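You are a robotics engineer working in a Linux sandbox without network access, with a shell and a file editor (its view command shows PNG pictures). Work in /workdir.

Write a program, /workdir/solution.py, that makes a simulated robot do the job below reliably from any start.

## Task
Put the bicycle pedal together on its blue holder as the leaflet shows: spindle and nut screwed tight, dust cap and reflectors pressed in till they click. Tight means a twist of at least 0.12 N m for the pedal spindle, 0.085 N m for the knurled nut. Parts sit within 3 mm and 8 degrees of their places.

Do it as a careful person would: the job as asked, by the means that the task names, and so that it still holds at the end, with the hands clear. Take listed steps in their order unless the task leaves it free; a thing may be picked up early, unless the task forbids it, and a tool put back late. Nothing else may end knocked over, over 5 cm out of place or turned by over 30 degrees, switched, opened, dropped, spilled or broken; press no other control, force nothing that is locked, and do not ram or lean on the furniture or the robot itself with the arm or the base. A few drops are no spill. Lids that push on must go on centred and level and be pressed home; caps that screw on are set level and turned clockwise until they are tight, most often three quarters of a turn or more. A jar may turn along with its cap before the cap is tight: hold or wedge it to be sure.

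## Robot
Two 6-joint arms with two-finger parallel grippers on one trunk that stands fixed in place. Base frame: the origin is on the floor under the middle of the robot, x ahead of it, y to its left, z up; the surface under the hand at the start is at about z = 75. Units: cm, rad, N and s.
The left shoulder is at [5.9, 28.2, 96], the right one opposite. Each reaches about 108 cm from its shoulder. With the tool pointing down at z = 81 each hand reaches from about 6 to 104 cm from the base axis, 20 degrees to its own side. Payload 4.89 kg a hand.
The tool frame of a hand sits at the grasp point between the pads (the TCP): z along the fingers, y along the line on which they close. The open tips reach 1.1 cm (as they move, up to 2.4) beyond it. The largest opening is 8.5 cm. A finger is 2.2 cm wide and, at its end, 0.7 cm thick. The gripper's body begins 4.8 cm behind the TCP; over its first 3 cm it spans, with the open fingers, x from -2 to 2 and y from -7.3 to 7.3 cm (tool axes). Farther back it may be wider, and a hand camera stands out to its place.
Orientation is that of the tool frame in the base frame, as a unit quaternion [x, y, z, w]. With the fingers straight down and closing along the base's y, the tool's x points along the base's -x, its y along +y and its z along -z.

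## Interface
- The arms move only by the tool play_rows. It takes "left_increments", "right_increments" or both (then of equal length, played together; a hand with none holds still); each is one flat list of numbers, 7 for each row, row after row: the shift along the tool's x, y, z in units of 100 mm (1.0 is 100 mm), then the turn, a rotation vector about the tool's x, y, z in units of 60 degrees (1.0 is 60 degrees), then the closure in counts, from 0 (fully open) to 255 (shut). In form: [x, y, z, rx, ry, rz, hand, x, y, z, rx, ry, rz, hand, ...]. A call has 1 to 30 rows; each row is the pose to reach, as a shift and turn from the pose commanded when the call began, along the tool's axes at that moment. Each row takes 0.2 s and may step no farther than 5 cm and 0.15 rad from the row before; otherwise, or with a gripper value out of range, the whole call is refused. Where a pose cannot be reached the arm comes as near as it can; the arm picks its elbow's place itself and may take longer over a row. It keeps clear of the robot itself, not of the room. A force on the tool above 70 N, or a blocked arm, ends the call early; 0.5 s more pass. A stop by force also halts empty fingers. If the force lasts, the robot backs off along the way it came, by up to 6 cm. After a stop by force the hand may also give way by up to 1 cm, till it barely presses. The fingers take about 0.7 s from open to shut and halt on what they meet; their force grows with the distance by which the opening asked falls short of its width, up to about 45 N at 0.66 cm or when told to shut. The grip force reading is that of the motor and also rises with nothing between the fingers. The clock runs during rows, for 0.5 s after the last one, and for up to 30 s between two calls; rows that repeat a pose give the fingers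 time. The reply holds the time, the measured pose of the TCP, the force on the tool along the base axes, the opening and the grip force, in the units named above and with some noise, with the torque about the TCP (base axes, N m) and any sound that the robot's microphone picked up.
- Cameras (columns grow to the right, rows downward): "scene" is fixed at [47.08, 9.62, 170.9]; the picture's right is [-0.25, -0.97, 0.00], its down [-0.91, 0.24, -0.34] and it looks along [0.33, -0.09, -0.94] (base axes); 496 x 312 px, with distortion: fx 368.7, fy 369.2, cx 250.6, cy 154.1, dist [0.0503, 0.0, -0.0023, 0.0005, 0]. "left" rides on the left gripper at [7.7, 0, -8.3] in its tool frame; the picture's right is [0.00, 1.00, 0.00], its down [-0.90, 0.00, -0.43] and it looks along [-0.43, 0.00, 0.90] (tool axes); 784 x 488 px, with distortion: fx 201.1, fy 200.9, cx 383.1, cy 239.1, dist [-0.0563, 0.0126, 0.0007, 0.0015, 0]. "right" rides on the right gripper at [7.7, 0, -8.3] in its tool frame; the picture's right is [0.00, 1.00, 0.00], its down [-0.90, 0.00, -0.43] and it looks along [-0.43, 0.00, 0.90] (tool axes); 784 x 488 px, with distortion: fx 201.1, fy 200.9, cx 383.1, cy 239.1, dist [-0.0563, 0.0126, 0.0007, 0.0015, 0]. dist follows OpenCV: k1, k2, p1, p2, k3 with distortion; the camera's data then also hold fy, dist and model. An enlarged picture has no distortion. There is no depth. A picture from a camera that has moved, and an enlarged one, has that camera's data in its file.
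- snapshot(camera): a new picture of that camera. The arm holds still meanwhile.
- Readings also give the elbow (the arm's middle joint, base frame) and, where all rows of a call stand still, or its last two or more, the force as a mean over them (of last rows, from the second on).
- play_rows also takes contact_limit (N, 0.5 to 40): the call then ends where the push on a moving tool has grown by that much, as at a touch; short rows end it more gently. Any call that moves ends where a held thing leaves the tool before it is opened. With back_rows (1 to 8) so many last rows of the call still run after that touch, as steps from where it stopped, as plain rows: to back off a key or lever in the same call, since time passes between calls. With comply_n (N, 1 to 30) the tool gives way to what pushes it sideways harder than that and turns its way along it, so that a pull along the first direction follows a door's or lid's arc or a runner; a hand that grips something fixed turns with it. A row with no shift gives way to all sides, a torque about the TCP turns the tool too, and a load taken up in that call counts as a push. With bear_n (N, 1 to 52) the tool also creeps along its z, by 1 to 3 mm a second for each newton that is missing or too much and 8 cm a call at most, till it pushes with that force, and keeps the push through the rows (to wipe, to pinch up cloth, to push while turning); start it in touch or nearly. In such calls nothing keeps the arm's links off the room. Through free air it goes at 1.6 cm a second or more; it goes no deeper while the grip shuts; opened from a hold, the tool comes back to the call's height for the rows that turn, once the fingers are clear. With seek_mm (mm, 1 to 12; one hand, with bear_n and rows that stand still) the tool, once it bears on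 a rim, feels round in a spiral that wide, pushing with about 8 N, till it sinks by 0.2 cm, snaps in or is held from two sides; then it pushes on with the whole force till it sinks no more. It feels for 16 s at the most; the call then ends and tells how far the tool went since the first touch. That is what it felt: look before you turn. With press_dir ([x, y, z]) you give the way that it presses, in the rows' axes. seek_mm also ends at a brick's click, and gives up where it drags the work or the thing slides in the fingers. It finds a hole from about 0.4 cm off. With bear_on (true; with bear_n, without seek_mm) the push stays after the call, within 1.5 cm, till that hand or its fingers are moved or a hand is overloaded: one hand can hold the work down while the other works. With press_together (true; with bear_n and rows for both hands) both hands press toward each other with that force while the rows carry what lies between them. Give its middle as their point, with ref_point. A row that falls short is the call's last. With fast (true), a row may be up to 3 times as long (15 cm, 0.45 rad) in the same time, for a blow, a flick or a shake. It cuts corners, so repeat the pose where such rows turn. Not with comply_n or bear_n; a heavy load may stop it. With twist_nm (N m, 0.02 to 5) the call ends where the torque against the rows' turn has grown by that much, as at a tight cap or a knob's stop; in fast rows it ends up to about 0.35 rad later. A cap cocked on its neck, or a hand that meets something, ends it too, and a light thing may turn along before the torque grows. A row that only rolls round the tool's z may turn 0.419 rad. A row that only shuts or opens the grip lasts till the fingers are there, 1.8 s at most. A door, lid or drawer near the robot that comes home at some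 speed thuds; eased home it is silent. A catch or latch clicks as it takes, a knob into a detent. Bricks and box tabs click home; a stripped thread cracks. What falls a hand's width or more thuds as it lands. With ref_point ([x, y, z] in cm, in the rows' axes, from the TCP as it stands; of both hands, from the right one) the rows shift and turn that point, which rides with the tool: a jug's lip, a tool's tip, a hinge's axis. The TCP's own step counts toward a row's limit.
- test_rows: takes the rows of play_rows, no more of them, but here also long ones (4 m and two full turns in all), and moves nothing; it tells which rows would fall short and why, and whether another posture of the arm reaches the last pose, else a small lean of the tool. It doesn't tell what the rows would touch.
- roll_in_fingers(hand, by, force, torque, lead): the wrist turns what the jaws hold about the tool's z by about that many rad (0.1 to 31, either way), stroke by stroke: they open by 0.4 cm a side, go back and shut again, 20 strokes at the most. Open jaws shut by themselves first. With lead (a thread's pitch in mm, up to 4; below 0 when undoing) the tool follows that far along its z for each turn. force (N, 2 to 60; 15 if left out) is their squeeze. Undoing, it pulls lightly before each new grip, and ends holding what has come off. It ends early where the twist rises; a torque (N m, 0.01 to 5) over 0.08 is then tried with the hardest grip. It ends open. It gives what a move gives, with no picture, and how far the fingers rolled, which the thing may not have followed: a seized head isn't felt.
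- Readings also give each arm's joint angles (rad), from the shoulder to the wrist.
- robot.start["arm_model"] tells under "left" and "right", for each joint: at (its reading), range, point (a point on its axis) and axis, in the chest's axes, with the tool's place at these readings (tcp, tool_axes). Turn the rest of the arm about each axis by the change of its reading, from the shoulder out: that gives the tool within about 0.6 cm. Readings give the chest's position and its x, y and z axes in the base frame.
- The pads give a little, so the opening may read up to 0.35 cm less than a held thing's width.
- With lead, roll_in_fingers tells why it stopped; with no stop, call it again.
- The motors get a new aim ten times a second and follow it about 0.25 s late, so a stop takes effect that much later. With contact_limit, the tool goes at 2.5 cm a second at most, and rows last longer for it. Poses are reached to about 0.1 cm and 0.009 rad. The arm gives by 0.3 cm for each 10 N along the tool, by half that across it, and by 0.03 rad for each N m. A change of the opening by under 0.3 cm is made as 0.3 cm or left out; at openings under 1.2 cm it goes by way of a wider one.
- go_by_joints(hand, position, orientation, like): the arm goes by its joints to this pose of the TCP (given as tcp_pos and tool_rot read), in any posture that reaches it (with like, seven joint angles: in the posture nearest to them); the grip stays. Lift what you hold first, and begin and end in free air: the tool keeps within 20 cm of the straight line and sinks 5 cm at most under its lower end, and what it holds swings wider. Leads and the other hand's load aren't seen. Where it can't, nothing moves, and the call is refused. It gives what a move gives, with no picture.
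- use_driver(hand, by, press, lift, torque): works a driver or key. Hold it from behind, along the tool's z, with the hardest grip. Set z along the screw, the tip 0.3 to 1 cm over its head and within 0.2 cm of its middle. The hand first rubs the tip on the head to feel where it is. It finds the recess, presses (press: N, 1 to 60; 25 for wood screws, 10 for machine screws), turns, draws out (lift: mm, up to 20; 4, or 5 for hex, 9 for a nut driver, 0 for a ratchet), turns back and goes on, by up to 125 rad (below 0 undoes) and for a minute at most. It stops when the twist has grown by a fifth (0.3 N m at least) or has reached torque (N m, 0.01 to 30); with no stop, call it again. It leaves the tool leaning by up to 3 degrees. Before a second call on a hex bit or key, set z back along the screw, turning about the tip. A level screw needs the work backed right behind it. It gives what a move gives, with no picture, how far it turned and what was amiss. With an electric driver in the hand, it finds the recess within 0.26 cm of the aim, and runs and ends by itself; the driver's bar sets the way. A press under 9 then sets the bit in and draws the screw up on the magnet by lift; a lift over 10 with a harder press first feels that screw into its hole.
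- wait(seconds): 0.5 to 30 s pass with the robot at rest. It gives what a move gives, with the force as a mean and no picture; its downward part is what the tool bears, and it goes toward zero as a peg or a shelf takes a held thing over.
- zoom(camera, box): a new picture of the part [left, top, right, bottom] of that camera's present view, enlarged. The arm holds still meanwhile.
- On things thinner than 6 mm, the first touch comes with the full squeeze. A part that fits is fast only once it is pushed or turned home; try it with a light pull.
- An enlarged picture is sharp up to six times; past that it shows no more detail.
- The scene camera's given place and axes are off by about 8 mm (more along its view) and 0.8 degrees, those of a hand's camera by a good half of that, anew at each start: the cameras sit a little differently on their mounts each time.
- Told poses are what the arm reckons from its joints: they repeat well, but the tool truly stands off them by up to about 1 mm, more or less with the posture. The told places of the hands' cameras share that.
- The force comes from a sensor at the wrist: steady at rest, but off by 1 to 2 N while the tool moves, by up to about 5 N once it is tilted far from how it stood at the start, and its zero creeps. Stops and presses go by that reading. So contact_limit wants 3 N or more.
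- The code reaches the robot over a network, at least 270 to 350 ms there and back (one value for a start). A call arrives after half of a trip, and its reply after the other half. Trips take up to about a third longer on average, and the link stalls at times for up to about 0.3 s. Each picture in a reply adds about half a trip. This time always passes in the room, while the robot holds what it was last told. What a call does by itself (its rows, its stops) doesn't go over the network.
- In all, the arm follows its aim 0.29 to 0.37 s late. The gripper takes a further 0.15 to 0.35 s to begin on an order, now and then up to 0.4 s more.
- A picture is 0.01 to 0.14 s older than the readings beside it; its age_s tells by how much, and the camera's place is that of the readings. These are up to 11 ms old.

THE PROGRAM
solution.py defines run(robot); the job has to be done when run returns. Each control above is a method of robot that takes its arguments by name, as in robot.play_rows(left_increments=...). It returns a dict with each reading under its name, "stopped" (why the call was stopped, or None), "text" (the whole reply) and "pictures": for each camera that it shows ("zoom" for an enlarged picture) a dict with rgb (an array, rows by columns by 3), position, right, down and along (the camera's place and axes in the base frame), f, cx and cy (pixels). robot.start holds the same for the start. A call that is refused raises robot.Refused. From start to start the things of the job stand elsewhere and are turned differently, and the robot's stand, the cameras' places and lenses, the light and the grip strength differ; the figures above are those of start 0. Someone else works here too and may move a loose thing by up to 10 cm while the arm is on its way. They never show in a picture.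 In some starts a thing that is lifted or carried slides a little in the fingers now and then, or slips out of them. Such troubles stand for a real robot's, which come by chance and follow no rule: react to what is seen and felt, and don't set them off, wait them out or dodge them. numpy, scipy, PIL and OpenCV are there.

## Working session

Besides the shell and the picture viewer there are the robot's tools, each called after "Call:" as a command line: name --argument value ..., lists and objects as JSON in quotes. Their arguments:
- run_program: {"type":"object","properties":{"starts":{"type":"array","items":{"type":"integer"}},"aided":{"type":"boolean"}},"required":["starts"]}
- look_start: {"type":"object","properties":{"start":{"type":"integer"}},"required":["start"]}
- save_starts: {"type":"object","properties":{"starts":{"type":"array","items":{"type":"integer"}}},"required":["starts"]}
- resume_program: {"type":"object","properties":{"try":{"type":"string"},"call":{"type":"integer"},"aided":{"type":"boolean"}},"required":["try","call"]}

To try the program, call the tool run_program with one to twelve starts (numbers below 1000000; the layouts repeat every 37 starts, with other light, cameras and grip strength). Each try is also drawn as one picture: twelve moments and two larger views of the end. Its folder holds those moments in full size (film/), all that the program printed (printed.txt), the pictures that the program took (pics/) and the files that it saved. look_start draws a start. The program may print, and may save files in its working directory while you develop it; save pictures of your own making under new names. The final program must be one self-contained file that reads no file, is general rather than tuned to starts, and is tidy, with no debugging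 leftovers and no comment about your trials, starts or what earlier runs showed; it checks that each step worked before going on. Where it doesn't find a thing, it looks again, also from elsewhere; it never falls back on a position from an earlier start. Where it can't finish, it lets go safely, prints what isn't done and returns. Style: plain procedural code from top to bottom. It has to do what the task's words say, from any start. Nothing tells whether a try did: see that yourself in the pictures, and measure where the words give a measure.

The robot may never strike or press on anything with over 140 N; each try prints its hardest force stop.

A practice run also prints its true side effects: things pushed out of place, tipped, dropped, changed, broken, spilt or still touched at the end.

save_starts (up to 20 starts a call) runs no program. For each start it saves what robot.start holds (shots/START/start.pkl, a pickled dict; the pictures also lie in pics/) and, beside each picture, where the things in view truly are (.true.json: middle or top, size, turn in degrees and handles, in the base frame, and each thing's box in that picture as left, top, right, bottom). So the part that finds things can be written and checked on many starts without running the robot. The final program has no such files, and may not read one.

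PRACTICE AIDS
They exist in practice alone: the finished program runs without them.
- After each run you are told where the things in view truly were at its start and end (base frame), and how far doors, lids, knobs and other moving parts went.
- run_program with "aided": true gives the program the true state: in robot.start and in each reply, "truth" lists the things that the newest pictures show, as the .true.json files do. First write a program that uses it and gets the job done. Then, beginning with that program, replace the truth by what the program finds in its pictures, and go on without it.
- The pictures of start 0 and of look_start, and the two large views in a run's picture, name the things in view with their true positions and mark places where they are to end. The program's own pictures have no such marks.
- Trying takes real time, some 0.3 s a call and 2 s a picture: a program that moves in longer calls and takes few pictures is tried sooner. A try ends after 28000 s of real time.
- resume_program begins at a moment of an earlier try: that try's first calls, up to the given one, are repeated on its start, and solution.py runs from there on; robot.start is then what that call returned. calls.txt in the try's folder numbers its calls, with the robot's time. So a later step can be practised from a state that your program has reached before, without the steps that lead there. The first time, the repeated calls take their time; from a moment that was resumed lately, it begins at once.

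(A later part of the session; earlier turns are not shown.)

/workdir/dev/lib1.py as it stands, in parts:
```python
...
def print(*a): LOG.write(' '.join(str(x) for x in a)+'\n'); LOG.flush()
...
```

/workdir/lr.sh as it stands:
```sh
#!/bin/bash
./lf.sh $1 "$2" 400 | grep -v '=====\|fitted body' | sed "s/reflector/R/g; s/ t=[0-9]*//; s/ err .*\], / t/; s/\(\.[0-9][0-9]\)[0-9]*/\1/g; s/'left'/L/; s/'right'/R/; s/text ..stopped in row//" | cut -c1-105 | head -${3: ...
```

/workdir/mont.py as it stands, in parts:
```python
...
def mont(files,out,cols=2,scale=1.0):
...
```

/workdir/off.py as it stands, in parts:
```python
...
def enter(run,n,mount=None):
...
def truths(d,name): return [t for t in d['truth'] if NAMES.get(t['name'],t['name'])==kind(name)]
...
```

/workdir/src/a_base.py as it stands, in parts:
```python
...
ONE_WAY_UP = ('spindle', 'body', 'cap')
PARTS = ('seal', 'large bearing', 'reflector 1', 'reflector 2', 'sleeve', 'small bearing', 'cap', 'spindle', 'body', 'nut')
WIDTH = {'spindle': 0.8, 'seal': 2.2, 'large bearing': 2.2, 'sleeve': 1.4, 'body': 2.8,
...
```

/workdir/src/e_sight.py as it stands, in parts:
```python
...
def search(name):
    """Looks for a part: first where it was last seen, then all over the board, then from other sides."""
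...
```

```bash
cd /workdir; cat src/b_plan.py
```

```text
# ---------------------------------------------------------------- reach and room

CELL = 0.25
AZIMUTHS = np.arange(-150, 151, 10.0)
TILTS = (0, 3, 6, 10, 15, 20, 25, 30, 35, 40, 45, 50, 55, 60)


def slack(hand, p, R):
    """How much further the arm could stretch in this pose; below 0 it is out of reach."""
    wrist = p - 24.2 * R[:, 2] - [6, 42 * SIDE[hand], 96]
    swing = np.arctan2(wrist[1], wrist[0]) + SIDE[hand] * np.arcsin(13.4 / max(np.hypot(*wrist[:2]), 14))
    across = np.array([-np.sin(swing), np.cos(swing), 0])
    link = np.cross(R[:, 2], across)
    if np.linalg.norm(link) < 0.4:
        return -9.0
    link /= np.linalg.norm(link)
    if abs(np.arctan2(link @ R[:, 1], -link @ R[:, 0])) > 2.95:
        return -9.0
    wrist -= 10 * link
    return 80.8 - np.linalg.norm(wrist - across * (wrist @ across))


def tip_reach(gap):
    """How far the fingertips reach beyond the TCP at this opening."""
    return np.sqrt(5.7 ** 2 - (gap / 2 - 0.6) ** 2) - 3.3


def tip_spot(gap, tilt):
    """The lowest spot of the fingertips."""
    return np.array([1.0 * (tilt > 0), 0, tip_reach(gap)])


def gripper_shape(gap):
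    y, tip = gap / 2, tip_reach(gap)
    shape = [block(-2, 2, -3.8, 3.8, -7.8, -4.8, 'robot'), block(-3.8, 3.8, -3.8, 3.8, -18, -7.8, 'robot'),
             block(-5.4, -3.2, -1.6, 1.6, -12.3, -8.2, 'robot')]
    for s in (-1, 1):
        shape += [block(-1.1, 1.1, y * s, (y + 0.72) * s, tip - 3.75, tip, 'robot'),
                  block(-0.9, 0.9, (y + 0.7) * s, (y + 1.3) * s, tip - 4.7, tip - 0.65, 'robot'),
                  block(-1.8, 1.8, y * s, min(y + 3.6, 7.3) * s, tip - 6.2, tip - 4.3, 'robot'),
                  block(-1.8, 1.8, y * s, min(y + 4.9, 7.3) * s, -5.5, tip - 6.2, 'robot'),
                  block(-2, 2, 3 * s, 7.2 * s, -10, -5.5, 'robot')]
    return shape + [block(3.8, 10, -1.6, 1.6, -12, -8.2, 'robot')]


def gripper_points(gap):
    """Points all over the gripper and its camera, in the tool's frame."""
    key = round(gap, 1)
    if key not in S['hulls']:
        points = []
        for piece in gripper_shape(key):
            low, high = piece['points'].min(0), piece['points'].max(0)
            spacing = 0.5 if high[2] > 0 else 1.0
            ticks = [np.linspace(a, b, int(np.ceil((b - a) / spacing)) + 1) for a, b in zip(low, high)]
            grid = np.stack(np.meshgrid(*ticks), -1).reshape(-1, 3)
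            points.append(grid[((grid == low) | (grid == high)).any(1)])
        S['hulls'][key] = np.vstack(points)
    return S['hulls'][key]


def carrier(name):
    """The frame in which a fitted part keeps its place: the reflectors turn with the body."""
    return (S['holder'][0], placed('body')[1]) if kind(name) == 'reflector' else S['holder']


def placed(name):
    """Where a part is that has been fitted on the holder."""
    p, Q = carrier(name)
    offset, axes = S['fitted'][name]
    return p + Q @ offset, Q @ axes


def stand_of(name, p, Q):
    """The peg or block that a loose part rests on, if it does."""
    raised = name not in S['last seen'] and p[2] > S['holder'][0][2] + 0.22
    return [blunt(piece) for piece in STAND.get(kind(name), []) if raised]


def scenery(without=()):
    """Everything known on the board, as (shape, place, axes); the holder comes first."""
    things = ([(SHAPE['holder'], *S['holder'])] if S['holder'] else []) + S['stands']
    things += [(SHAPE[kind(n)], *placed(n)) for n in S['fitted'] if n not in without]
    return things + [(SHAPE[kind(n)] + stand_of(n, *where), *where) for n, where in S['loose'].items() if n not in without]


def relief(without=()):
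    """Height maps of the board and what stands on it, widened by a narrow and by a roomy margin."""
    p, Q = S['holder']
    origin = p[:2] - [45, 70]
    cells = np.stack(np.meshgrid(np.arange(0, 90, CELL), np.arange(0, 140, CELL)), -1) + origin
    local = (cells - p[:2]) @ Q[:2, :2]
    heights = min(S['board'].values(), default=p[2]) - BOARD[2] * (np.abs(local) > BOARD[:2]).any(-1)
    leaflet = np.minimum(p[2] + 2.2 * (local[..., 0] - LEAFLET), p[2] + 27)
    heights = np.maximum(heights, leaflet).astype(np.float32)
    for shape, place, axes in scenery(without):
        for piece in shape:
            corners = piece['points'] @ axes.T + place
            mask = np.zeros(heights.shape, np.uint8)
            cv2.fillConvexPoly(mask, cv2.convexHull(np.rint((corners[:, :2] - origin) / CELL).astype(np.int32)), 1)
            heights[mask > 0] = np.maximum(heights[mask > 0], corners[:, 2].max())
    discs = [cv2.getStructuringElement(cv2.MORPH_ELLIPSE, (n, n)) for n in (3, 9)]
    return origin, [cv2.dilate(heights, disc) for disc in discs]


def headroom(land, points):
    """How far some points lie above the narrow and above the roomy height map."""
    origin, maps = land
    column, row = np.clip(np.rint((points[:, :2] - origin) / CELL).astype(int), 0, np.array(maps[0].shape[::-1]) - 1).T
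    return [points[:, 2] - heights[row, column] for heights in maps]


def crowding(land, p, R, gap):
    """0 where the gripper can come straight down to this pose with room to spare, more if it is tight."""
    narrow, roomy = headroom(land, gripper_points(gap) @ R.T + p)
    upper = gripper_points(gap)[:, 2] < -1.5
    if (narrow - 0.15 * upper).min() < -0.05:
        return np.inf
    return 12.0 * ((roomy - 0.8 * upper).min() < 0.1)


def elbow_room(place, without=()):
    """How far a place is from the nearest thing on the board."""
    taken = np.vstack([hull(shape) @ Q.T + p for shape, p, Q in scenery(without)])
    return np.linalg.norm((taken - place)[:, :2], axis=1).min()


def reach_below(R, load=None):
    """How far the gripper and its load, given as (name, foot, axes) in the tool's frame, reach below the TCP."""
    name, foot, axes = load or (None, None, None)
    return max(-(gripper_points(3.0) @ R[2]).min(), depth_below(name, R @ axes) - R[2] @ foot if load else 0)


def travel_height(R, load=None):
    """TCP height at which the gripper and its load pass over everything, also over parts that are not mapped."""
    load = load or S['held'] and S['held'][1:]
    carried = [load[0]] if load else []
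    tops = [(hull(shape) @ Q[2]).max() + p[2] for shape, p, Q in scenery(carried)]
    if set(PARTS) - {*S['loose'], *S['fitted'], *carried}:
        tops.append(TABLE + BOARD[2] + 12)
    return max(tops) + 1.2 + reach_below(R, load)


def pose_cost(hand, land, p, R, gap, z_high):
    """What it costs to come down from z_high to this pose; infinite if that cannot be done."""
    spare = min(slack(hand, p, R), slack(hand, np.r_[p[:2], max(z_high, p[2])], R) + 0.3)
    if spare < 0:
        return np.inf
    return 4 * max(0.0, 1.2 - spare) + crowding(land, p, R, gap)


def best_stance(point, spot, gap, tilts, azimuths=AZIMUTHS, without=(), hands=SIDE):
    """The hand and lean with which a spot of the tool is best brought to a point."""
    land, best = relief(without), (np.inf,)
    for tilt in tilts:
        z_high = travel_height(tool_axes(0, tilt))
        for hand in hands:
            for az in azimuths:
                cost = abs(tilt - tilts[0]) + 0.02 * abs(az) + 2 * (hand != S['busy'])
                if cost < best[0]:
                    R = tool_axes(az, tilt)
                    cost += pose_cost(hand, land, point - R @ spot(tilt), R, gap, z_high)
                    best = min(best, (cost, hand, az, tilt), key=lambda option: option[0])
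    return best[1:] if np.isfinite(best[0]) else None


# For each part: how far from its foot it is taken when it stands and when it has fallen, that point's place
# along the fingers, and the least lean with which the spindle's tip stays clear of the palm.
GRASP = {'spindle': ([9.0], [6.5, 8.5, 4.8], 0.9, 0), 'seal': ([0.2, 0.36], [0.2], 1.9, 0),
         'large bearing': ([0.4, 0.6], [0.4], 1.9, 20), 'sleeve': ([4.0], [3.6, 2.5], 1.2, 0),
         'body': ([5.1], [3.05], 1.4, 0), 'small bearing': ([0.45, 0.6], [0.4], 2.0, 0), 'nut': ([0.6], [0.45], 2.0, 0),
         'cap': ([1.25], [1.0], 1.8, 0), 'reflector': ([4.3], [4.2], 1.8, 0)}
# Height of the foot at which the hand lets a part go, where that is above its seat.
LET_GO = {'spindle': 3.1, 'small bearing': 12.0, 'nut': 12.5, 'reflector': 7.8}


def let_go_height(name, tilt):
    """An upright hand cannot take the seal all the way down, as the spindle's tip meets its palm."""
    return 6.4 if name == 'seal' and abs(tilt) < 22 else LET_GO.get(kind(name), SEAT[kind(name)])


def goal_of(name):
    """Where a part belongs."""
    p, Q = S['holder']
    if kind(name) != 'reflector':
        return p + UP * SEAT[name], Q @ spin(90)
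    hub, Q = placed('body')
    return np.r_[hub[:2], p[2] + SEAT['reflector']] + Q[:, 0] * SLOT_OUT * S['slots'][0], Q


def lean_for(axes):
    """The tool's lean at which a part with these axes in the tool's frame is upright."""
    return np.degrees(np.arctan2(-axes[0, 2], -axes[2, 2]))


def gripped(name, axes):
    """What the closing jaws make of a part with these axes in the tool's frame: (its new axes, its width)."""
    if kind(name) == 'reflector':
        face = np.abs(axes[1, :2]).argmax()
        return swung(axes[:, face] * np.sign(axes[1, face]), [0, 1, 0]) @ axes, (0.6, 1.6)[face]
    return swung([1e-9, 1, 0] - axes[:, 2] * axes[1, 2], [0, 1, 0]) @ axes, WIDTH[name]


def arrival(hand, load, gap, land):
    """The best way, as (cost, az, tilt), to set a load on its place."""
    name, foot, axes = load
    tilt = lean_for(axes)
    if not GRASP[kind(name)][3] - 4 < abs(tilt) < 61:
        return np.inf, 0, 0
    p, Q = goal_of(name)
    p[2] = S['holder'][0][2] + let_go_height(name, tilt)
    level = tool_axes(0, tilt)
    z_high = travel_height(level, load)
    ends = {} if kind(name) == 'reflector' else dict.fromkeys(AZIMUTHS, 15 * (name == 'body'))
    if kind(name) in ('body', 'reflector'):
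        ends.update(dict.fromkeys(wrap(heading(Q[:, 0]) - heading(level @ axes[:, 0]) + np.array([0, 180])), 0))
    costs = {}
    for az, extra in ends.items():
        R = tool_axes(az, tilt)
        costs[az] = pose_cost(hand, land, p - R @ foot, R, gap, z_high) + 0.02 * abs(az) + extra if abs(az) <= 150 else np.inf
    if name in ('spindle', 'large bearing', 'small bearing', 'nut'):
        costs = {az: max(costs.get(az - a, np.inf) for a in range(0, 61, 10)) for az in costs}
    az = min(costs, key=costs.get)
    drops = let_go_height(name, tilt) > let_go_height(name, 45)
    return costs[az] + 2 * max(0, abs(tilt) - 45) + 90 * drops, az, tilt


def stopover(axes):
    """The (cost, tilt) of setting a load down to take it anew: upright if that can be done, else on its side."""
    ways = [(cost, wrap(lean_for(axes) + a)) for cost, a in ((150, 0), (220, 90), (220, -90), (300, 180))]
    return min(way for way in ways if abs(way[1]) < 46)


def tower_relief(name):
    """The height maps for fitting a part; what it is threaded onto or slid into is left out."""
    close = {'nut': ['spindle', 'small bearing'], 'cap': ['spindle', 'nut'], 'small bearing': ['spindle'],
             'reflector': ['body']}
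    return relief([name, *close.get(kind(name), S['fitted'])])


def approaches(name, Q):
    """Headings from which the jaws can take a part, as (cost, az, how far they turn it in closing, least gap)."""
    square = [heading(axis) + a for axis in Q.T if abs(axis[2]) < 0.999 for a in (0, 90, 180, 270)]
    for az in {round(wrap(az), 3) for az in [*AZIMUTHS, *square] if abs(wrap(az)) <= 150}:
        axes = tool_axes(az, 0).T @ Q
        aligned, width = gripped(name, axes)
        skew = Rotation.from_matrix(aligned @ axes.T).magnitude()
        cost = 0.02 * abs(az) + 150 * skew + 30 * (width > WIDTH[kind(name)])
        if name == 'body':
            across = np.degrees(np.arccos(min(1, abs(axes[1, 1]))))
            through_windows = across > 70 and abs(Q[2, 2]) < 0.8
            cost += np.inf if skew > 0.2 else 0 if through_windows else 0.2 * across if across < 31 else np.inf
        if skew < 0.72 and np.isfinite(cost):
            yield cost, az, skew, width / np.cos(skew) + min(2.2, height(name)) * np.tan(skew)


def low_spots(name, tilt):
    """Spots towards the pads' lowest corner for a part that lies low, as (cost, spot); short parts must stay farther in."""
    farthest = 0.9 if height(name) > 4 else 0.55
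    return [(55 - 40 * inset, np.array([np.clip(tilt / 25, -1, 1) * min(1.1 - inset, farthest), 0, 2.38 - inset]))
            for inset in ((0.4,) if name == 'body' else (0.8, 0.55, 0.4, 0.2))]


def grasps(name):
    """Ways to take a part, cheapest first: (cost, whether it is then held true, its pose, up, az, tilt, spot, gap)."""
    p, Q = S['loose'][name]
    upright, level = Q[2, 2] > 0.999, settled(S['busy'], name, p, Q) is not None
    standing_ups, fallen_ups, along, _ = GRASP[kind(name)]
    ends = [(p, Q), end_for_end(name, p, Q)][:1 + (Q[2, 2] < 0.9 and name not in ONE_WAY_UP)]
    ways = []
    for where in ends:
        for cost, az, skew, gap in approaches(name, where[1]):
            for tilt in TILTS + (-15, -30, -40, -45, -50, -60) * (not upright):
                failures = sum(abs(wrap(az - a)) < 25 and abs(tilt - t) < 12 for a, t in S['failed'])
                spots = [(0, np.array([0, 0, along]))] * int(upright) + low_spots(name, tilt)
                ways += [(cost + abs(tilt) + 60 * failures + extra + 20 * i + 8 * j, level and skew < 0.02, where,
                          up, az, tilt, spot, gap + spare)
                         for extra, spot in spots for i, up in enumerate(standing_ups if upright else fallen_ups)
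                         for j, spare in enumerate((1.2, 0.6))]
    return sorted(ways, key=lambda way: way[0])


def plan_carry(name):
    """Chooses the hand and the grasp with which a part is best brought to its place, if need be with a stopover."""
    here, there = relief([name]), tower_relief(name)
    best, arrivals = (np.inf, None), {}
    for cost, true, (p, Q), up, az, tilt, spot, gap in grasps(name):
        if cost >= best[0]:
            break
        R = tool_axes(az, tilt)
        tcp = p + Q[:, 2] * up - R @ spot
        load = name, R.T @ (p - tcp), R.T @ Q
        for hand in [hand for hand in SIDE if slack(hand, tcp, R) > 0]:
            total = cost + 2 * (hand != S['busy']) + pose_cost(hand, here, tcp, R, gap, travel_height(R, load))
            key = hand, *np.round([gap, lean_for(load[2]), *load[1], *load[2][:, 0] * (kind(name) in ('body', 'reflector'))], 2)
            if total < best[0] and true and key not in arrivals:
                arrivals[key] = arrival(hand, load, gap, there)[0]
            onward = min(arrivals.get(key, np.inf) if true else np.inf, stopover(load[2])[0])
            if total + onward < best[0]:
                best = total + onward, (hand, onward < 150, (p, Q), up, az, tilt, spot, gap)
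    return best[1]


def plan_stopover(hand, load, gap):
    """The (TCP, az, tilt) at which a load is just above a free place on the near edge of the board, or None."""
    name, foot, axes = load
    p, Q = S['holder']
    land, tilt, best = relief(), stopover(axes)[1], (np.inf, None)
    places = [(0.2 * abs(y), p + Q @ [-11, y, 0]) for y in range(-32, 33, 2)]
    places = [(cost + 8 * max(0, 9 - elbow_room(place)), place) for cost, place in places]
    below, z_high = reach_below(tool_axes(0, tilt), load), travel_height(tool_axes(0, tilt), load)
    for cost, place in places:
        for az in AZIMUTHS:
            R = tool_axes(az, tilt)
            tcp = np.r_[(place - R @ (foot + axes[:, 2] * height(name) / 2))[:2], place[2] + below + 0.5]
            total = cost + 0.3 * abs(abs(az) - 90)
            if total < best[0]:
                total += pose_cost(hand, land, tcp, R, gap, z_high)
                best = min(best, (total, (tcp, az, tilt)), key=lambda way: way[0])
    return best[1]


def plan_drag(name):
    """How the shut fingertips can best drag a part into the open: (hand, point, way, az, tilt), or None."""
    p, Q = S['loose'][name]
    land, best = relief([name]), (np.inf, None)
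    corners = hull(SHAPE[kind(name)]) @ Q.T + p
    body = np.vstack([corners + share * (corners.mean(0) - corners) for share in (0, 0.3, 0.6)])
    shares = np.linspace(0, 1, 13)
    for cost, along in ((0, 0.5), (15, 0.2), (15, 0.8)):
        point = p + Q[:, 2] * along * height(name) + 0.3 * UP
        stance = best_stance(point, lambda tilt: tip_spot(0, tilt), 0, TILTS, without=[name])
        for way in np.c_[polygon(6, 24), np.zeros(24)] if stance else ():
            hand, az, tilt = stance
            R = tool_axes(az, tilt)
            above = [headroom(land, body + share * way)[0].min() for share in shares]
            end = (point + way - S['holder'][0]) @ S['holder'][1]
            if min(above) > min(above[0], -0.3) - 0.1 and above[-1] > -0.3 and (np.abs(end[:2]) < BOARD[:2] - 3).all():
                tcps = point + np.outer(shares, way) - R @ tip_spot(0, tilt)
                total = max(pose_cost(hand, land, tcp, R, 0, travel_height(R)) for tcp in tcps)
                total += cost + 2 * end[0] - 8 * min(elbow_room(point + way, [name]), 6)
                best = min(best, (total, (hand, point, way, az, tilt)), key=lambda option: option[0])
    return best[1]


def plan_strokes(point, spot, gap, tilts, without):
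    """The hand, the lean and the widest sweep of headings for turning something about an upright line."""
    land, best = relief(without), (-np.inf, None)
    for hand in SIDE:
        for tilt in tilts:
            run = []
            for az in AZIMUTHS:
                R = tool_axes(az, tilt)
                p = point - R @ spot(tilt)
                free = np.isfinite(pose_cost(hand, land, p, R, gap, p[2] + 2))
                run = run + [az] if free else []
                if len(run) > 3:
                    worth = min(len(run), 25) - 0.2 * tilt + 2 * (hand == S['busy'])
                    if worth > best[0]:
                        best = worth, (hand, tilt, run[-1], run[max(0, len(run) - 25)])
    return best[1]
```

```bash
cd /workdir; cat > t19.py <<'EOF'
from off import *
ims=[]
for run,ns in (('036_start81',(393,724,752,755,817,820,825,832)),):
    for n in ns:
        d=enter(run,n); ts=truths(d,'reflector 1')
        print(n,d['pic']['rgb'].shape,[ {k:(np.round(v,1).tolist() if k!='name' else v) for k,v in t.items() if k not in('box',)} for t in ts][:2])
        im=d['pic']['rgb'][...,::-1]; im=cv2.resize(im,None,fx=480/im.shape[0],fy=480/im.shape[0],interpolation=cv2.INTER_CUBIC)[::-1,::-1].copy()
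        w=im.shape[1]; im=im[:,max(0,w//2-240):w//2+240].copy()
        cv2.putText(im,str(n),(5,22),0,0.7,(255,255,0),2); ims.append(im)
mont(ims,'dev/r1.png',4)
EOF
python3 t19.py
```

```text
393 (488, 784, 3) [{'name': 'pedal reflector', 'centre': [87.5, -21.0, 79.1], 'size': [0.6, 1.6, 5.0], 'yaw': -90.0, 'tilt': 0, 'foot_top_z': [76.6, 81.6]}, {'name': 'pedal reflector', 'centre': [92.5, -21.0, 79.1], 'size': [0.6, 1.6, 5.0], 'yaw': -90.0, 'tilt': 0, 'foot_top_z': [76.6, 81.6]}]
724 (488, 784, 3) [{'name': 'pedal reflector', 'centre': [73.4, 20.7, 76.5], 'size': [0.6, 1.6, 5.0], 'yaw': -9.0, 'tilt': 90, 'foot_top_z': [76.2, 76.8]}, {'name': 'pedal reflector', 'centre': [84.1, 4.5, 84.8], 'size': [0.6, 1.6, 5.0], 'yaw': 90.0, 'tilt': 0, 'foot_top_z': [82.3, 87.3]}]
752 (488, 784, 3) [{'name': 'pedal reflector', 'centre': [79.1, 20.3, 76.5], 'size': [0.6, 1.6, 5.0], 'yaw': 168.0, 'tilt': 90, 'foot_top_z': [76.2, 76.8]}, {'name': 'pedal reflector', 'centre': [84.1, 4.5, 84.8], 'size': [0.6, 1.6, 5.0], 'yaw': 90.0, 'tilt': 0, 'foot_top_z': [82.3, 87.3]}]
755 (488, 784, 3) [{'name': 'pedal reflector', 'centre': [79.1, 20.3, 76.5], 'size': [0.6, 1.6, 5.0], 'yaw': 168.0, 'tilt': 90, 'foot_top_z': [76.2, 76.8]}, {'name': 'pedal reflector', 'centre': [84.1, 4.5, 84.8], 'size': [0.6, 1.6, 5.0], 'yaw': 90.0, 'tilt': 0, 'foot_top_z': [82.3, 87.3]}]
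817 (488, 784, 3) [{'name': 'pedal reflector', 'centre': [85.3, 18.2, 76.5], 'size': [0.6, 1.6, 5.0], 'yaw': -15.0, 'tilt': 90, 'foot_top_z': [76.2, 76.8]}, {'name': 'pedal reflector', 'centre': [84.1, 4.5, 84.8], 'size': [0.6, 1.6, 5.0], 'yaw': 90.0, 'tilt': 0, 'foot_top_z': [82.3, 87.3]}]
820 (488, 784, 3) [{'name': 'pedal reflector', 'centre': [85.3, 18.2, 76.5], 'size': [0.6, 1.6, 5.0], 'yaw': -15.0, 'tilt': 90, 'foot_top_z': [76.2, 76.8]}, {'name': 'pedal reflector', 'centre': [84.1, 4.5, 84.8], 'size': [0.6, 1.6, 5.0], 'yaw': 90.0, 'tilt': 0, 'foot_top_z': [82.3, 87.3]}]
825 (488, 784, 3) [{'name': 'pedal reflector', 'centre': [84.1, 13.2, 93.4], 'size': [0.6, 1.6, 5.0], 'yaw': 90.0, 'tilt': 178, 'foot_top_z': [90.9, 96.0]}, {'name': 'pedal reflector', 'centre': [84.1, 4.5, 84.8], 'size': [0.6, 1.6, 5.0], 'yaw': 90.0, 'tilt': 0, 'foot_top_z': [82.3, 87.3]}]
832 (488, 784, 3) [{'name': 'pedal reflector', 'centre': [84.1, 13.3, 84.8], 'size': [0.6, 1.6, 5.0], 'yaw': 90.0, 'tilt': 180, 'foot_top_z': [82.3, 87.3]}, {'name': 'pedal reflector', 'centre': [84.1, 4.5, 84.8], 'size': [0.6, 1.6, 5.0], 'yaw': 90.0, 'tilt': 0, 'foot_top_z': [82.3, 87.3]}]
```

View /workdir/dev/r1.png

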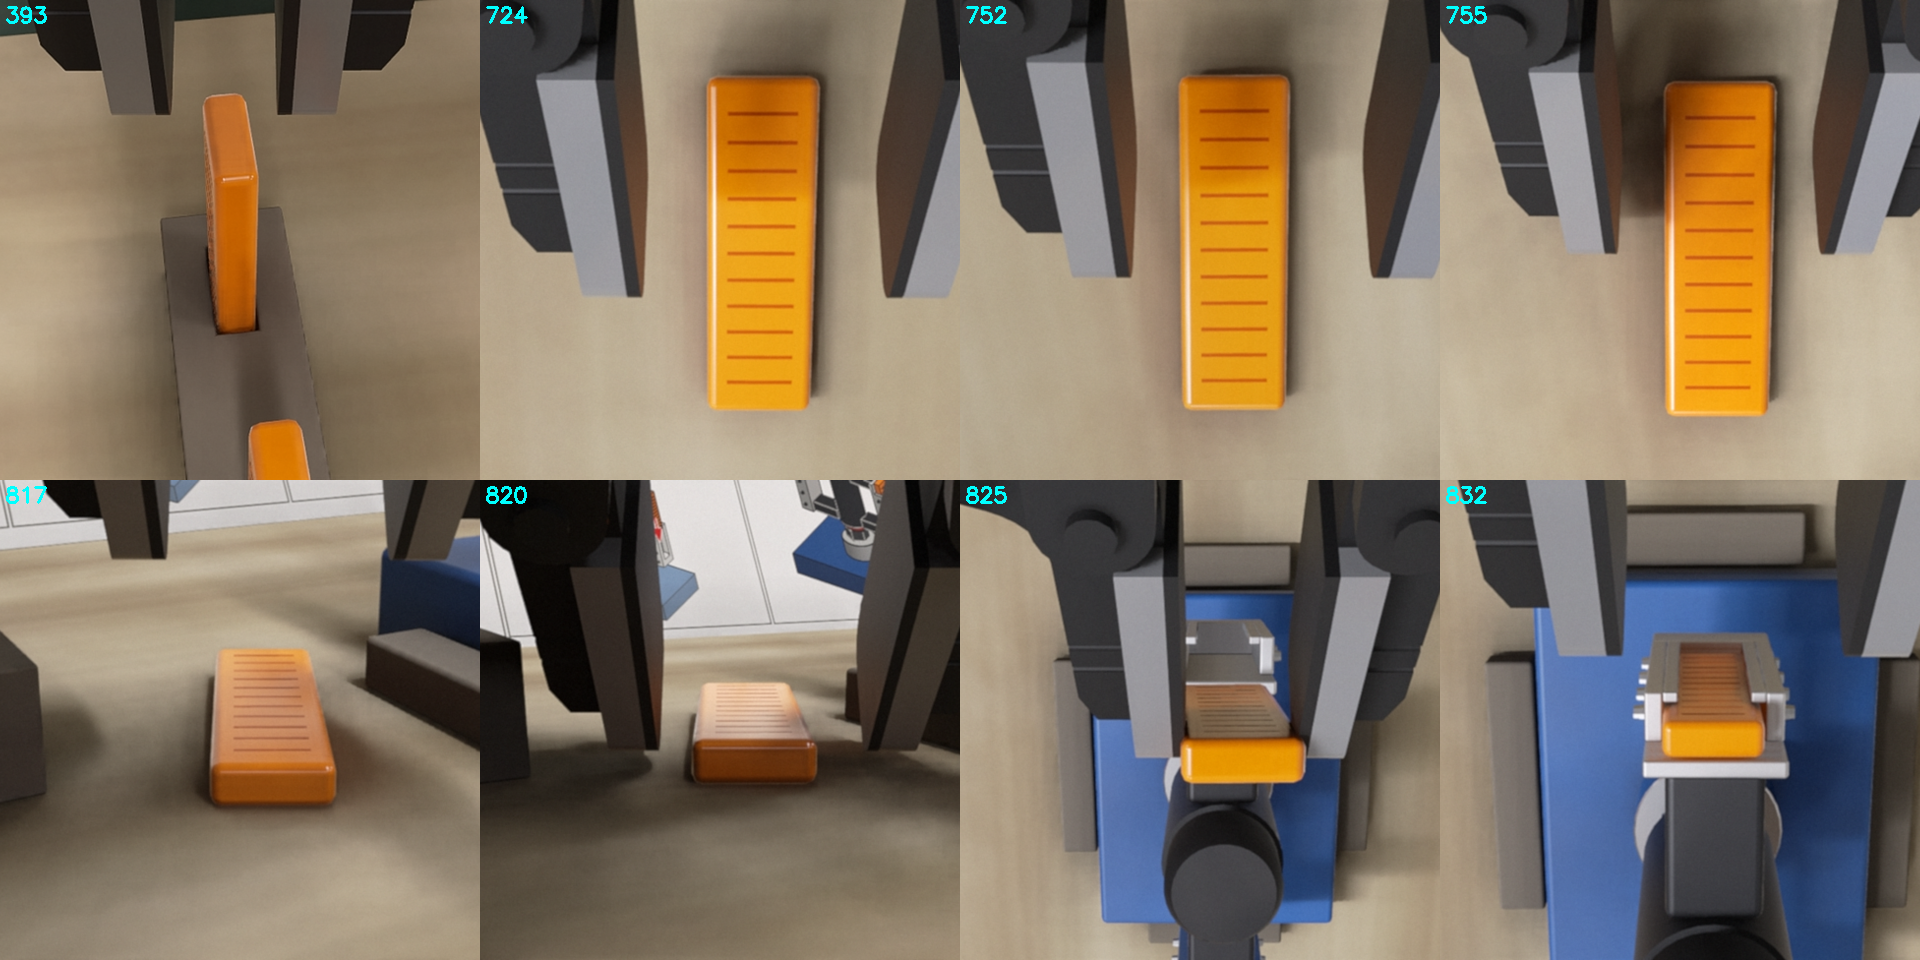

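```bash
cd /workdir; for f in runs/0{29,3?}_*/moves.txt; do grep -H 'fitted \(nut\|small bearing\|large bearing\|sleeve\|seal\) 0\.[1-9]' $f | grep ' t1[6-8][0-9]' ; done | sed 's#runs/##; s#/moves.txt##; s/ t=[0-9]*//' | cut -c1-140; echo; grep -h 'truth' runs/0{29,3?}_*/moves.txt | tr '|' '\n' | grep 't1[6-8][0-9]' | grep -v reflector | awk '{print $1,$2}' | sed 's/:.*//' | sort | uniq -c
```

```text
034_start56:#222 fitted seal 0.62 [-0.15 -0.01  5.12] 89.4 seal:[88.9, 4.0, 81.2] z81.0 y-173 t180
035_start78:#266 fitted sleeve 0.67 [ 0.07 -0.05  5.96] 89.5 sleeve:[84.0, 4.0, 84.7] z82.2 y-50 t179

      1 #201 t=430
      1 #230 t=520
      1 #260 t=549
      1 #284 t=566
      1 #656 t=1947
      1 sleeve
```

```bash
cd /workdir; cat runs/036_start81/log.txt | tail -20 | cut -c1-400; cat src/z_slip.py; cat resume.py; cat src/x_truth.py
```

```text
#814 t=2074 plan reflector 2 ('left', np.True_, 4.2, (-27.93), 45, ([0.9 , 0.  , 2.18]), (2.8000181528163233)) [87.51 16.98 76.54]
#817 t=2109 sight reflector 2 l 0.28 err (([0.03, 0.06, 0.04]), 90, (15.0)) 
#820 t=2113 sight reflector 2 l 0.13 err (([-0.06,  0.1 ,  0.04]), 90, (15.0)) 
#825 t=2124 held reflector 2 0.27 [0.13 0.07 0.13] true slide (([0.06, 0.2 , 0.04]), 178, (-0.3)) 
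#826 t=2124 tower left 0.62 [84.12  8.92 76.25] -0.2 holder:[84.1, 8.9, 78.0] z76.2 y-90 t0
#826 t=2124 fitted body 0.5 [-0.03  0.    5.3 ] 89.6 body:[84.1, 8.9, 84.5] z81.5 y90 t0
#828 t=2131 set reflector 2 False foot 7.5 enough 9.0 [-0.4, -4.0, 2.4]
#832 t=2135 fitted reflector 2 0.29 [-0.05  4.49  6.48] 89.6 reflector:[84.1, 13.3, 84.8] z82.3 y90 t180
#837 t=2148 press reflector 2 15 -0.17 False
#838 t=2150 press reflector 2 25 -0.22 False
#839 t=2153 press reflector 2 35 -0.26 False
#840 t=2155 press reflector 2 50 -0.31 False
#840 t=2155 pressed reflector 2 ('left', (-0.4151348466990612), 0) -0.31 False
#849 t=2169 press reflector 2 15 -0.21 False
#850 t=2171 press reflector 2 25 -0.24 False
#851 t=2174 press reflector 2 35 -0.28 False
#852 t=2176 press reflector 2 50 -0.34 False
#852 t=2176 pressed reflector 2 ('left', (-0.4151348466990612), 0) -0.34 False
#855 t=2180 STOPPED a reflector does not click in
#856 t=2180    truth reflector:[84.2, 13.2, 84.8] z82.3 y89 t180 | reflector:[84.1, 4.4, 84.8] z82.3 y89 t0 | holder:[84.1, 8.9, 78.0] z76.2 y-90 t0
_line_up=line_up
def line_up(hand,name,entry):
    rng=D.setdefault('rng',np.random.default_rng(int(abs(S['robot'].start['right_tcp_pos'][0]*1000+S['robot'].start['left_tcp_pos'][1]*77))+D.get('seed',0)))
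    if D['drop'].get(name,0)<=0: return _line_up(hand,name,entry)
    D['drop'][name]-=1; S['mistakes']=[]
    cost,az,tilt=arrival(hand,S['held'][1:],held_width()+0.6,tower_relief(name))
    rise(hand,travel_height(pose(hand)[1]))
    p=pose(hand)[0]; az0,tilt0=angles(hand); end=goal_of(name)[0]-tool_axes(az,tilt)@S['held'][2]; end[2]=max(p[2],travel_height(tool_axes(az,tilt))); L=np.linalg.norm(end-p)
    a=np.clip(1-(rng.uniform(3,12) if rng.random()<0.7 else rng.uniform(3,max(L,4)))/L,0,1)
    if abs(tilt-tilt0)>20 or abs(az-az0)>40: travel(hand,p+(end-p)*a,az,tilt); az0,tilt0=az,tilt
    go(hand,p+(end-p)*a,az0+a*(az-az0),tilt0+a*(tilt-tilt0))
    S['gap'][hand]=held_width()+1.2
    b=min(1,a+7/L)
    go(hand,p+(end-p)*b,az0+b*(az-az0),tilt0+b*(tilt-tilt0),step=2.0)
    note('DROP',name,p+(end-p)*a-S['holder'][0])
    S['gap'][hand]=0
    lost()
    return None
_mount=mount
def mount(name,*a,**k):
    for i in range(9):
        left=D['drop'].get(name,0)
        try: return _mount(name,*a,**k)
        except Trouble as e:
            if 'would not go' not in str(e) or D['drop'].get(name,0)==left: raise
# usage: resume.py RUN N [extra.py] [vN]  -> builds solution.py that continues from step-start state N of RUN
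import sys,pickle,base64,subprocess,glob,re
run,n=sys.argv[1],int(sys.argv[2])
if len(sys.argv)>4: st=pickle.load(open(glob.glob(f'/workdir/runs/{run}/v{int(sys.argv[4]):04d}_*.pkl')[0],'rb'))['state']
else: st=pickle.load(open(f'/workdir/runs/{run}/s{n:04d}.pkl','rb'))
name=[l for l in open(f'/workdir/runs/{run}/log.txt') if l.startswith(f'#{n} ') and '=====' in l][-1].split('===== ')[1].strip()
src=f'''
import base64
def resumed(steps):
    S.update(pickle.loads(base64.b64decode({base64.b64encode(pickle.dumps(st))!r})))
    D['n']={n}; S['stands']=list(S['stands'].values()) if isinstance(S['stands'],dict) else S['stands']
    steps=steps[[s[0] for s in steps].index({name!r}):]
    return D.get('then',list)(steps)
'''
extra=open('/workdir/src/'+sys.argv[3]).read() if len(sys.argv)>3 and sys.argv[3]!='-' else ''
open('/workdir/src/z_tmp.py','w').write(src+extra+"\nD['steps']=resumed\n")
subprocess.run(['/workdir/build.sh','dev','z_tmp.py'])
print(name,list(st))


# ---- dev shim
import pickle, traceback, inspect
np.set_printoptions(precision=2, suppress=True, linewidth=220)
NAMES={'seal ring':'seal','spacer sleeve':'sleeve','pedal body':'body','pedal spindle':'spindle','knurled nut':'nut','dust cap':'cap','pedal reflector':'reflector','pedal holder':'holder'}
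D={'n':0,'T':{},'all':[]}
def begin_log():
    D['log']=open('log.txt','w'); D['calls']=open('moves.txt','w')
    take_truth(S['robot'].start)
def note(*a):
    t=f"#{D['n']} t={S['reply'].get('time_s',0):.0f} "+' '.join(str(x) for x in a).replace('np.float64','').replace('array','').replace('\n','')
    D['log'].write(t+'\n'); D['log'].flush(); D['calls'].write(t+'\n')
def tname(t): return NAMES.get(t['name'],t['name'])
def take_truth(reply):
    D['truth']=reply.get('truth') or []
    for t in D['truth']:
        D['all']=[u for u in D['all'] if u['name']!=t['name'] or (tname(t)=='reflector' and np.linalg.norm(np.subtract(u['centre'],t['centre']))>1)]+[t]
def log_call(control,arguments,reply):
    D['n']+=1
    if reply.get('pictures'): take_truth(reply)
    if 'left_tcp_pos' in reply and control!='zoom':
        h=next((x for x in SIDE if x+'_increments' in arguments),S['busy'])
        notes=[l[:150] for l in reply['text'].split('\n') if not l.startswith(('left_','right_','chest','time_s','left joints','right joints','stops so far')) and l.strip()]
        opts={k:v for k,v in arguments.items() if k in('contact_limit','bear_n','twist_nm','seek_mm','comply_n')}
        az,tilt=angles(h)
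        D['calls'].write(f"#{D['n']} t={reply['time_s']:.1f} {h[0]} n={len(arguments.get(h+'_increments',[]))//7} {opts or ''} p={pose(h)[0]} az={az:.1f} tilt={tilt:.1f} F={reply[h+'_force']} M={reply[h+'_moment']} w={opening(h)} g={reply[h+'_grasp_force']} {notes or ''}\n"); D['calls'].flush()
        odd=[l for l in notes if not any(k in l for k in('torque grew','changed by as much'))]
        if odd: note('   text',odd)
def true_of(name,near=None,pool='truth'):
    c=[t for t in D[pool] if tname(t)==kind(name)]
    if near is not None: c.sort(key=lambda t:np.linalg.norm(np.array(t['centre'][:2])-near[:2]))
    return c[0] if c else None
def brief(t): return t and f"{tname(t)}:{t['centre']} z{t['foot_top_z'][0]} y{t['yaw']:.0f} t{t['tilt']}"
def true_brief(name): return brief(true_of(name))
def true_error(name,p,Q,pool='truth'):
    t=true_of(name,p,pool)
    if t is None: return None
    return p+Q[:,2]*height(name)/2-t['centre'], t['tilt'], wrap(heading(Q[:,0])-t['yaw'],SYMMETRY.get(kind(name),1e-3))
def note_hunt(name,found):
    sc,p,Q=max(found,key=lambda f:f[0])
    if p is None: return note('hunt',name,'nothing')
    w=max([f for f in found[1:] if np.linalg.norm(f[1][:2]-p[:2])>2.5],key=lambda f:f[0],default=(0,p))
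    e=true_error(name,p,Q,'all')
    note('hunt',name,len(found),f'{sc:.2f}',p-S['holder'][0],f'up {Q[2,2]:.1f}','err',e and (e[0],e[1],round(e[2])),f'| other {w[0]:.2f}',w[1]-S['holder'][0],'WRONG' if e and np.linalg.norm(e[0])>1.2 else '')
def note_sight(hand,name,score,p,Q):
    e=true_error(name,p,Q); L=tool_axes(angles(hand)[0],0)
    if e: D['sighterr']=e[0]@pose(hand)[1]
    note('sight',name,hand[0],f'{score:.2f}','err',e and (e[0]@L*[1,1,-1],e[1],round(e[2],1)),'OFF' if e and np.linalg.norm(e[0])>0.45 else '')
def note_held(s0,d0):
    hand,name,foot,axes=S['held']; tcp,R=pose(hand); e=true_error(name,tcp+R@foot,R@axes)
    d=e and -e[0]@R+D.get('sighterr',np.zeros(3))
    note('held',name,f'{s0:.2f}',d0,'true slide',e and (d,e[1],round(e[2],1)),'SLID' if e and (np.linalg.norm(d)>0.22 or 1.5<e[1]<178) else '')
def note_truth():
    if 'truth' not in S['robot'].start: return
    call('snapshot',camera=S['busy'])
    note('   truth',' | '.join(brief(t) for t in D['truth'] if tname(t) in [kind(n) for n in S['fitted']][-2:]+['holder']))
def keep(hand,pic):
    tag=next(f.function for f in inspect.stack()[2:] if f.function not in('look','close_look'))
    state={k:S.get(k) for k in S if k not in('robot','reply','hulls')}
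    pic={k:v for k,v in pic.items() if k!='rgb'}
    name=next((f.frame.f_locals['name'] for f in inspect.stack()[2:5] if 'name' in f.frame.f_locals),'')
    pickle.dump(dict(n=D['n'],tag=tag,name=name,hand=hand,pic=pic,pose=pose(hand),width=opening(hand),truth=D['truth'],state=state),open(f"v{D['n']:04d}_{tag}.pkl",'wb'))
def note_step(name):
    note('=====',name)
    pickle.dump({k:S.get(k) for k in S if k not in('robot','reply','hulls')},open(f"s{D['n']:04d}.pkl",'wb'))
def note_examine(name,score,p,Q):
    e=true_error(name,p,Q); t=true_of(name,p)
    note('examine',name,f'{score:.2f}',p-S['holder'][0],f'tilt {np.degrees(np.arccos(np.clip(Q[2,2],-1,1))):.0f}','leans' if settled(S['busy'],name,p,Q) is None else '','err',e and (e[0],e[1]))
```

```bash
cd /workdir; python3 - <<'EOF'
import glob,re,collections
C=collections.Counter(); P=collections.defaultdict(list)
for f in sorted(glob.glob('runs/0[23]*/moves.txt')):
    step=''
    for l in open(f):
        if '=====' in l: step=l.split('===== ')[1].strip()
        m=re.search(r"heard: ([^'\"]*)",l)
        if m and ' n=' in l:
            o=re.search(r"\{'(\w+)': ([\d.]+)",l)
            C[step,m.group(1),o and (o.group(1),round(float(o.group(2))))]+=1
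        m=re.search(r"pressed (\D+?)( \d)? \(.*\) (\S+) (\w+)$",l.strip())
        if m: P[m.group(1),m.group(4)].append(float(m.group(3)))
for k,v in sorted(C.items(),key=str):
    if k[1]!='thud': print(k,v)
for k,v in sorted(P.items()): print(k,len(v),min(v),max(v))
EOF
grep -h 'press large\|press small' runs/03[4-6]*/moves.txt | awk '{print $4,$6,$7}' | sort | awk '{k=$1" "$2; n[k]++; s[k]+=$3; if(!(k in lo)||$3<lo[k])lo[k]=$3; if(!(k in hi)||$3>hi[k])hi[k]=$3} END{for(k in n)print k,n[k],s[k]/n[k],lo[k],hi[k]}' | sort
```

```text
('dust cap', 'snap', ('bear_n', 20)) 16
('dust cap', 'snap', ('bear_n', 30)) 10
('first reflector', 'snap', ('bear_n', 15)) 16
('first reflector', 'snap', ('contact_limit', 5)) 3
('second reflector', 'snap', ('bear_n', 15)) 7
('second reflector', 'snap', ('contact_limit', 5)) 3
('second reflector', 'thud, thud', None) 1
('cap', 'True') 26 -0.17 0.07
('large bearing', 'False') 37 -0.23 0.33
('nut', 'False') 35 -0.2 0.29
('reflector', 'False') 6 -0.34 -0.23
('reflector', 'True') 29 -0.28 0.19
('seal', 'False') 7 0.0 0.72
('small bearing', 'False') 33 -0.27 0.09
large 22 12 0.136667 -0.05 0.45
large 32 12 0.0166667 -0.13 0.18
large 42 12 -0.00833333 -0.08 0.13
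large 50 12 -0.0325 -0.09 0.05
small 22 12 0.810833 -0.05 1.56
small 32 12 0.0541667 -0.11 0.61
small 42 12 -0.0716667 -0.12 0.0
small 50 12 -0.075 -0.14 -0.0
```

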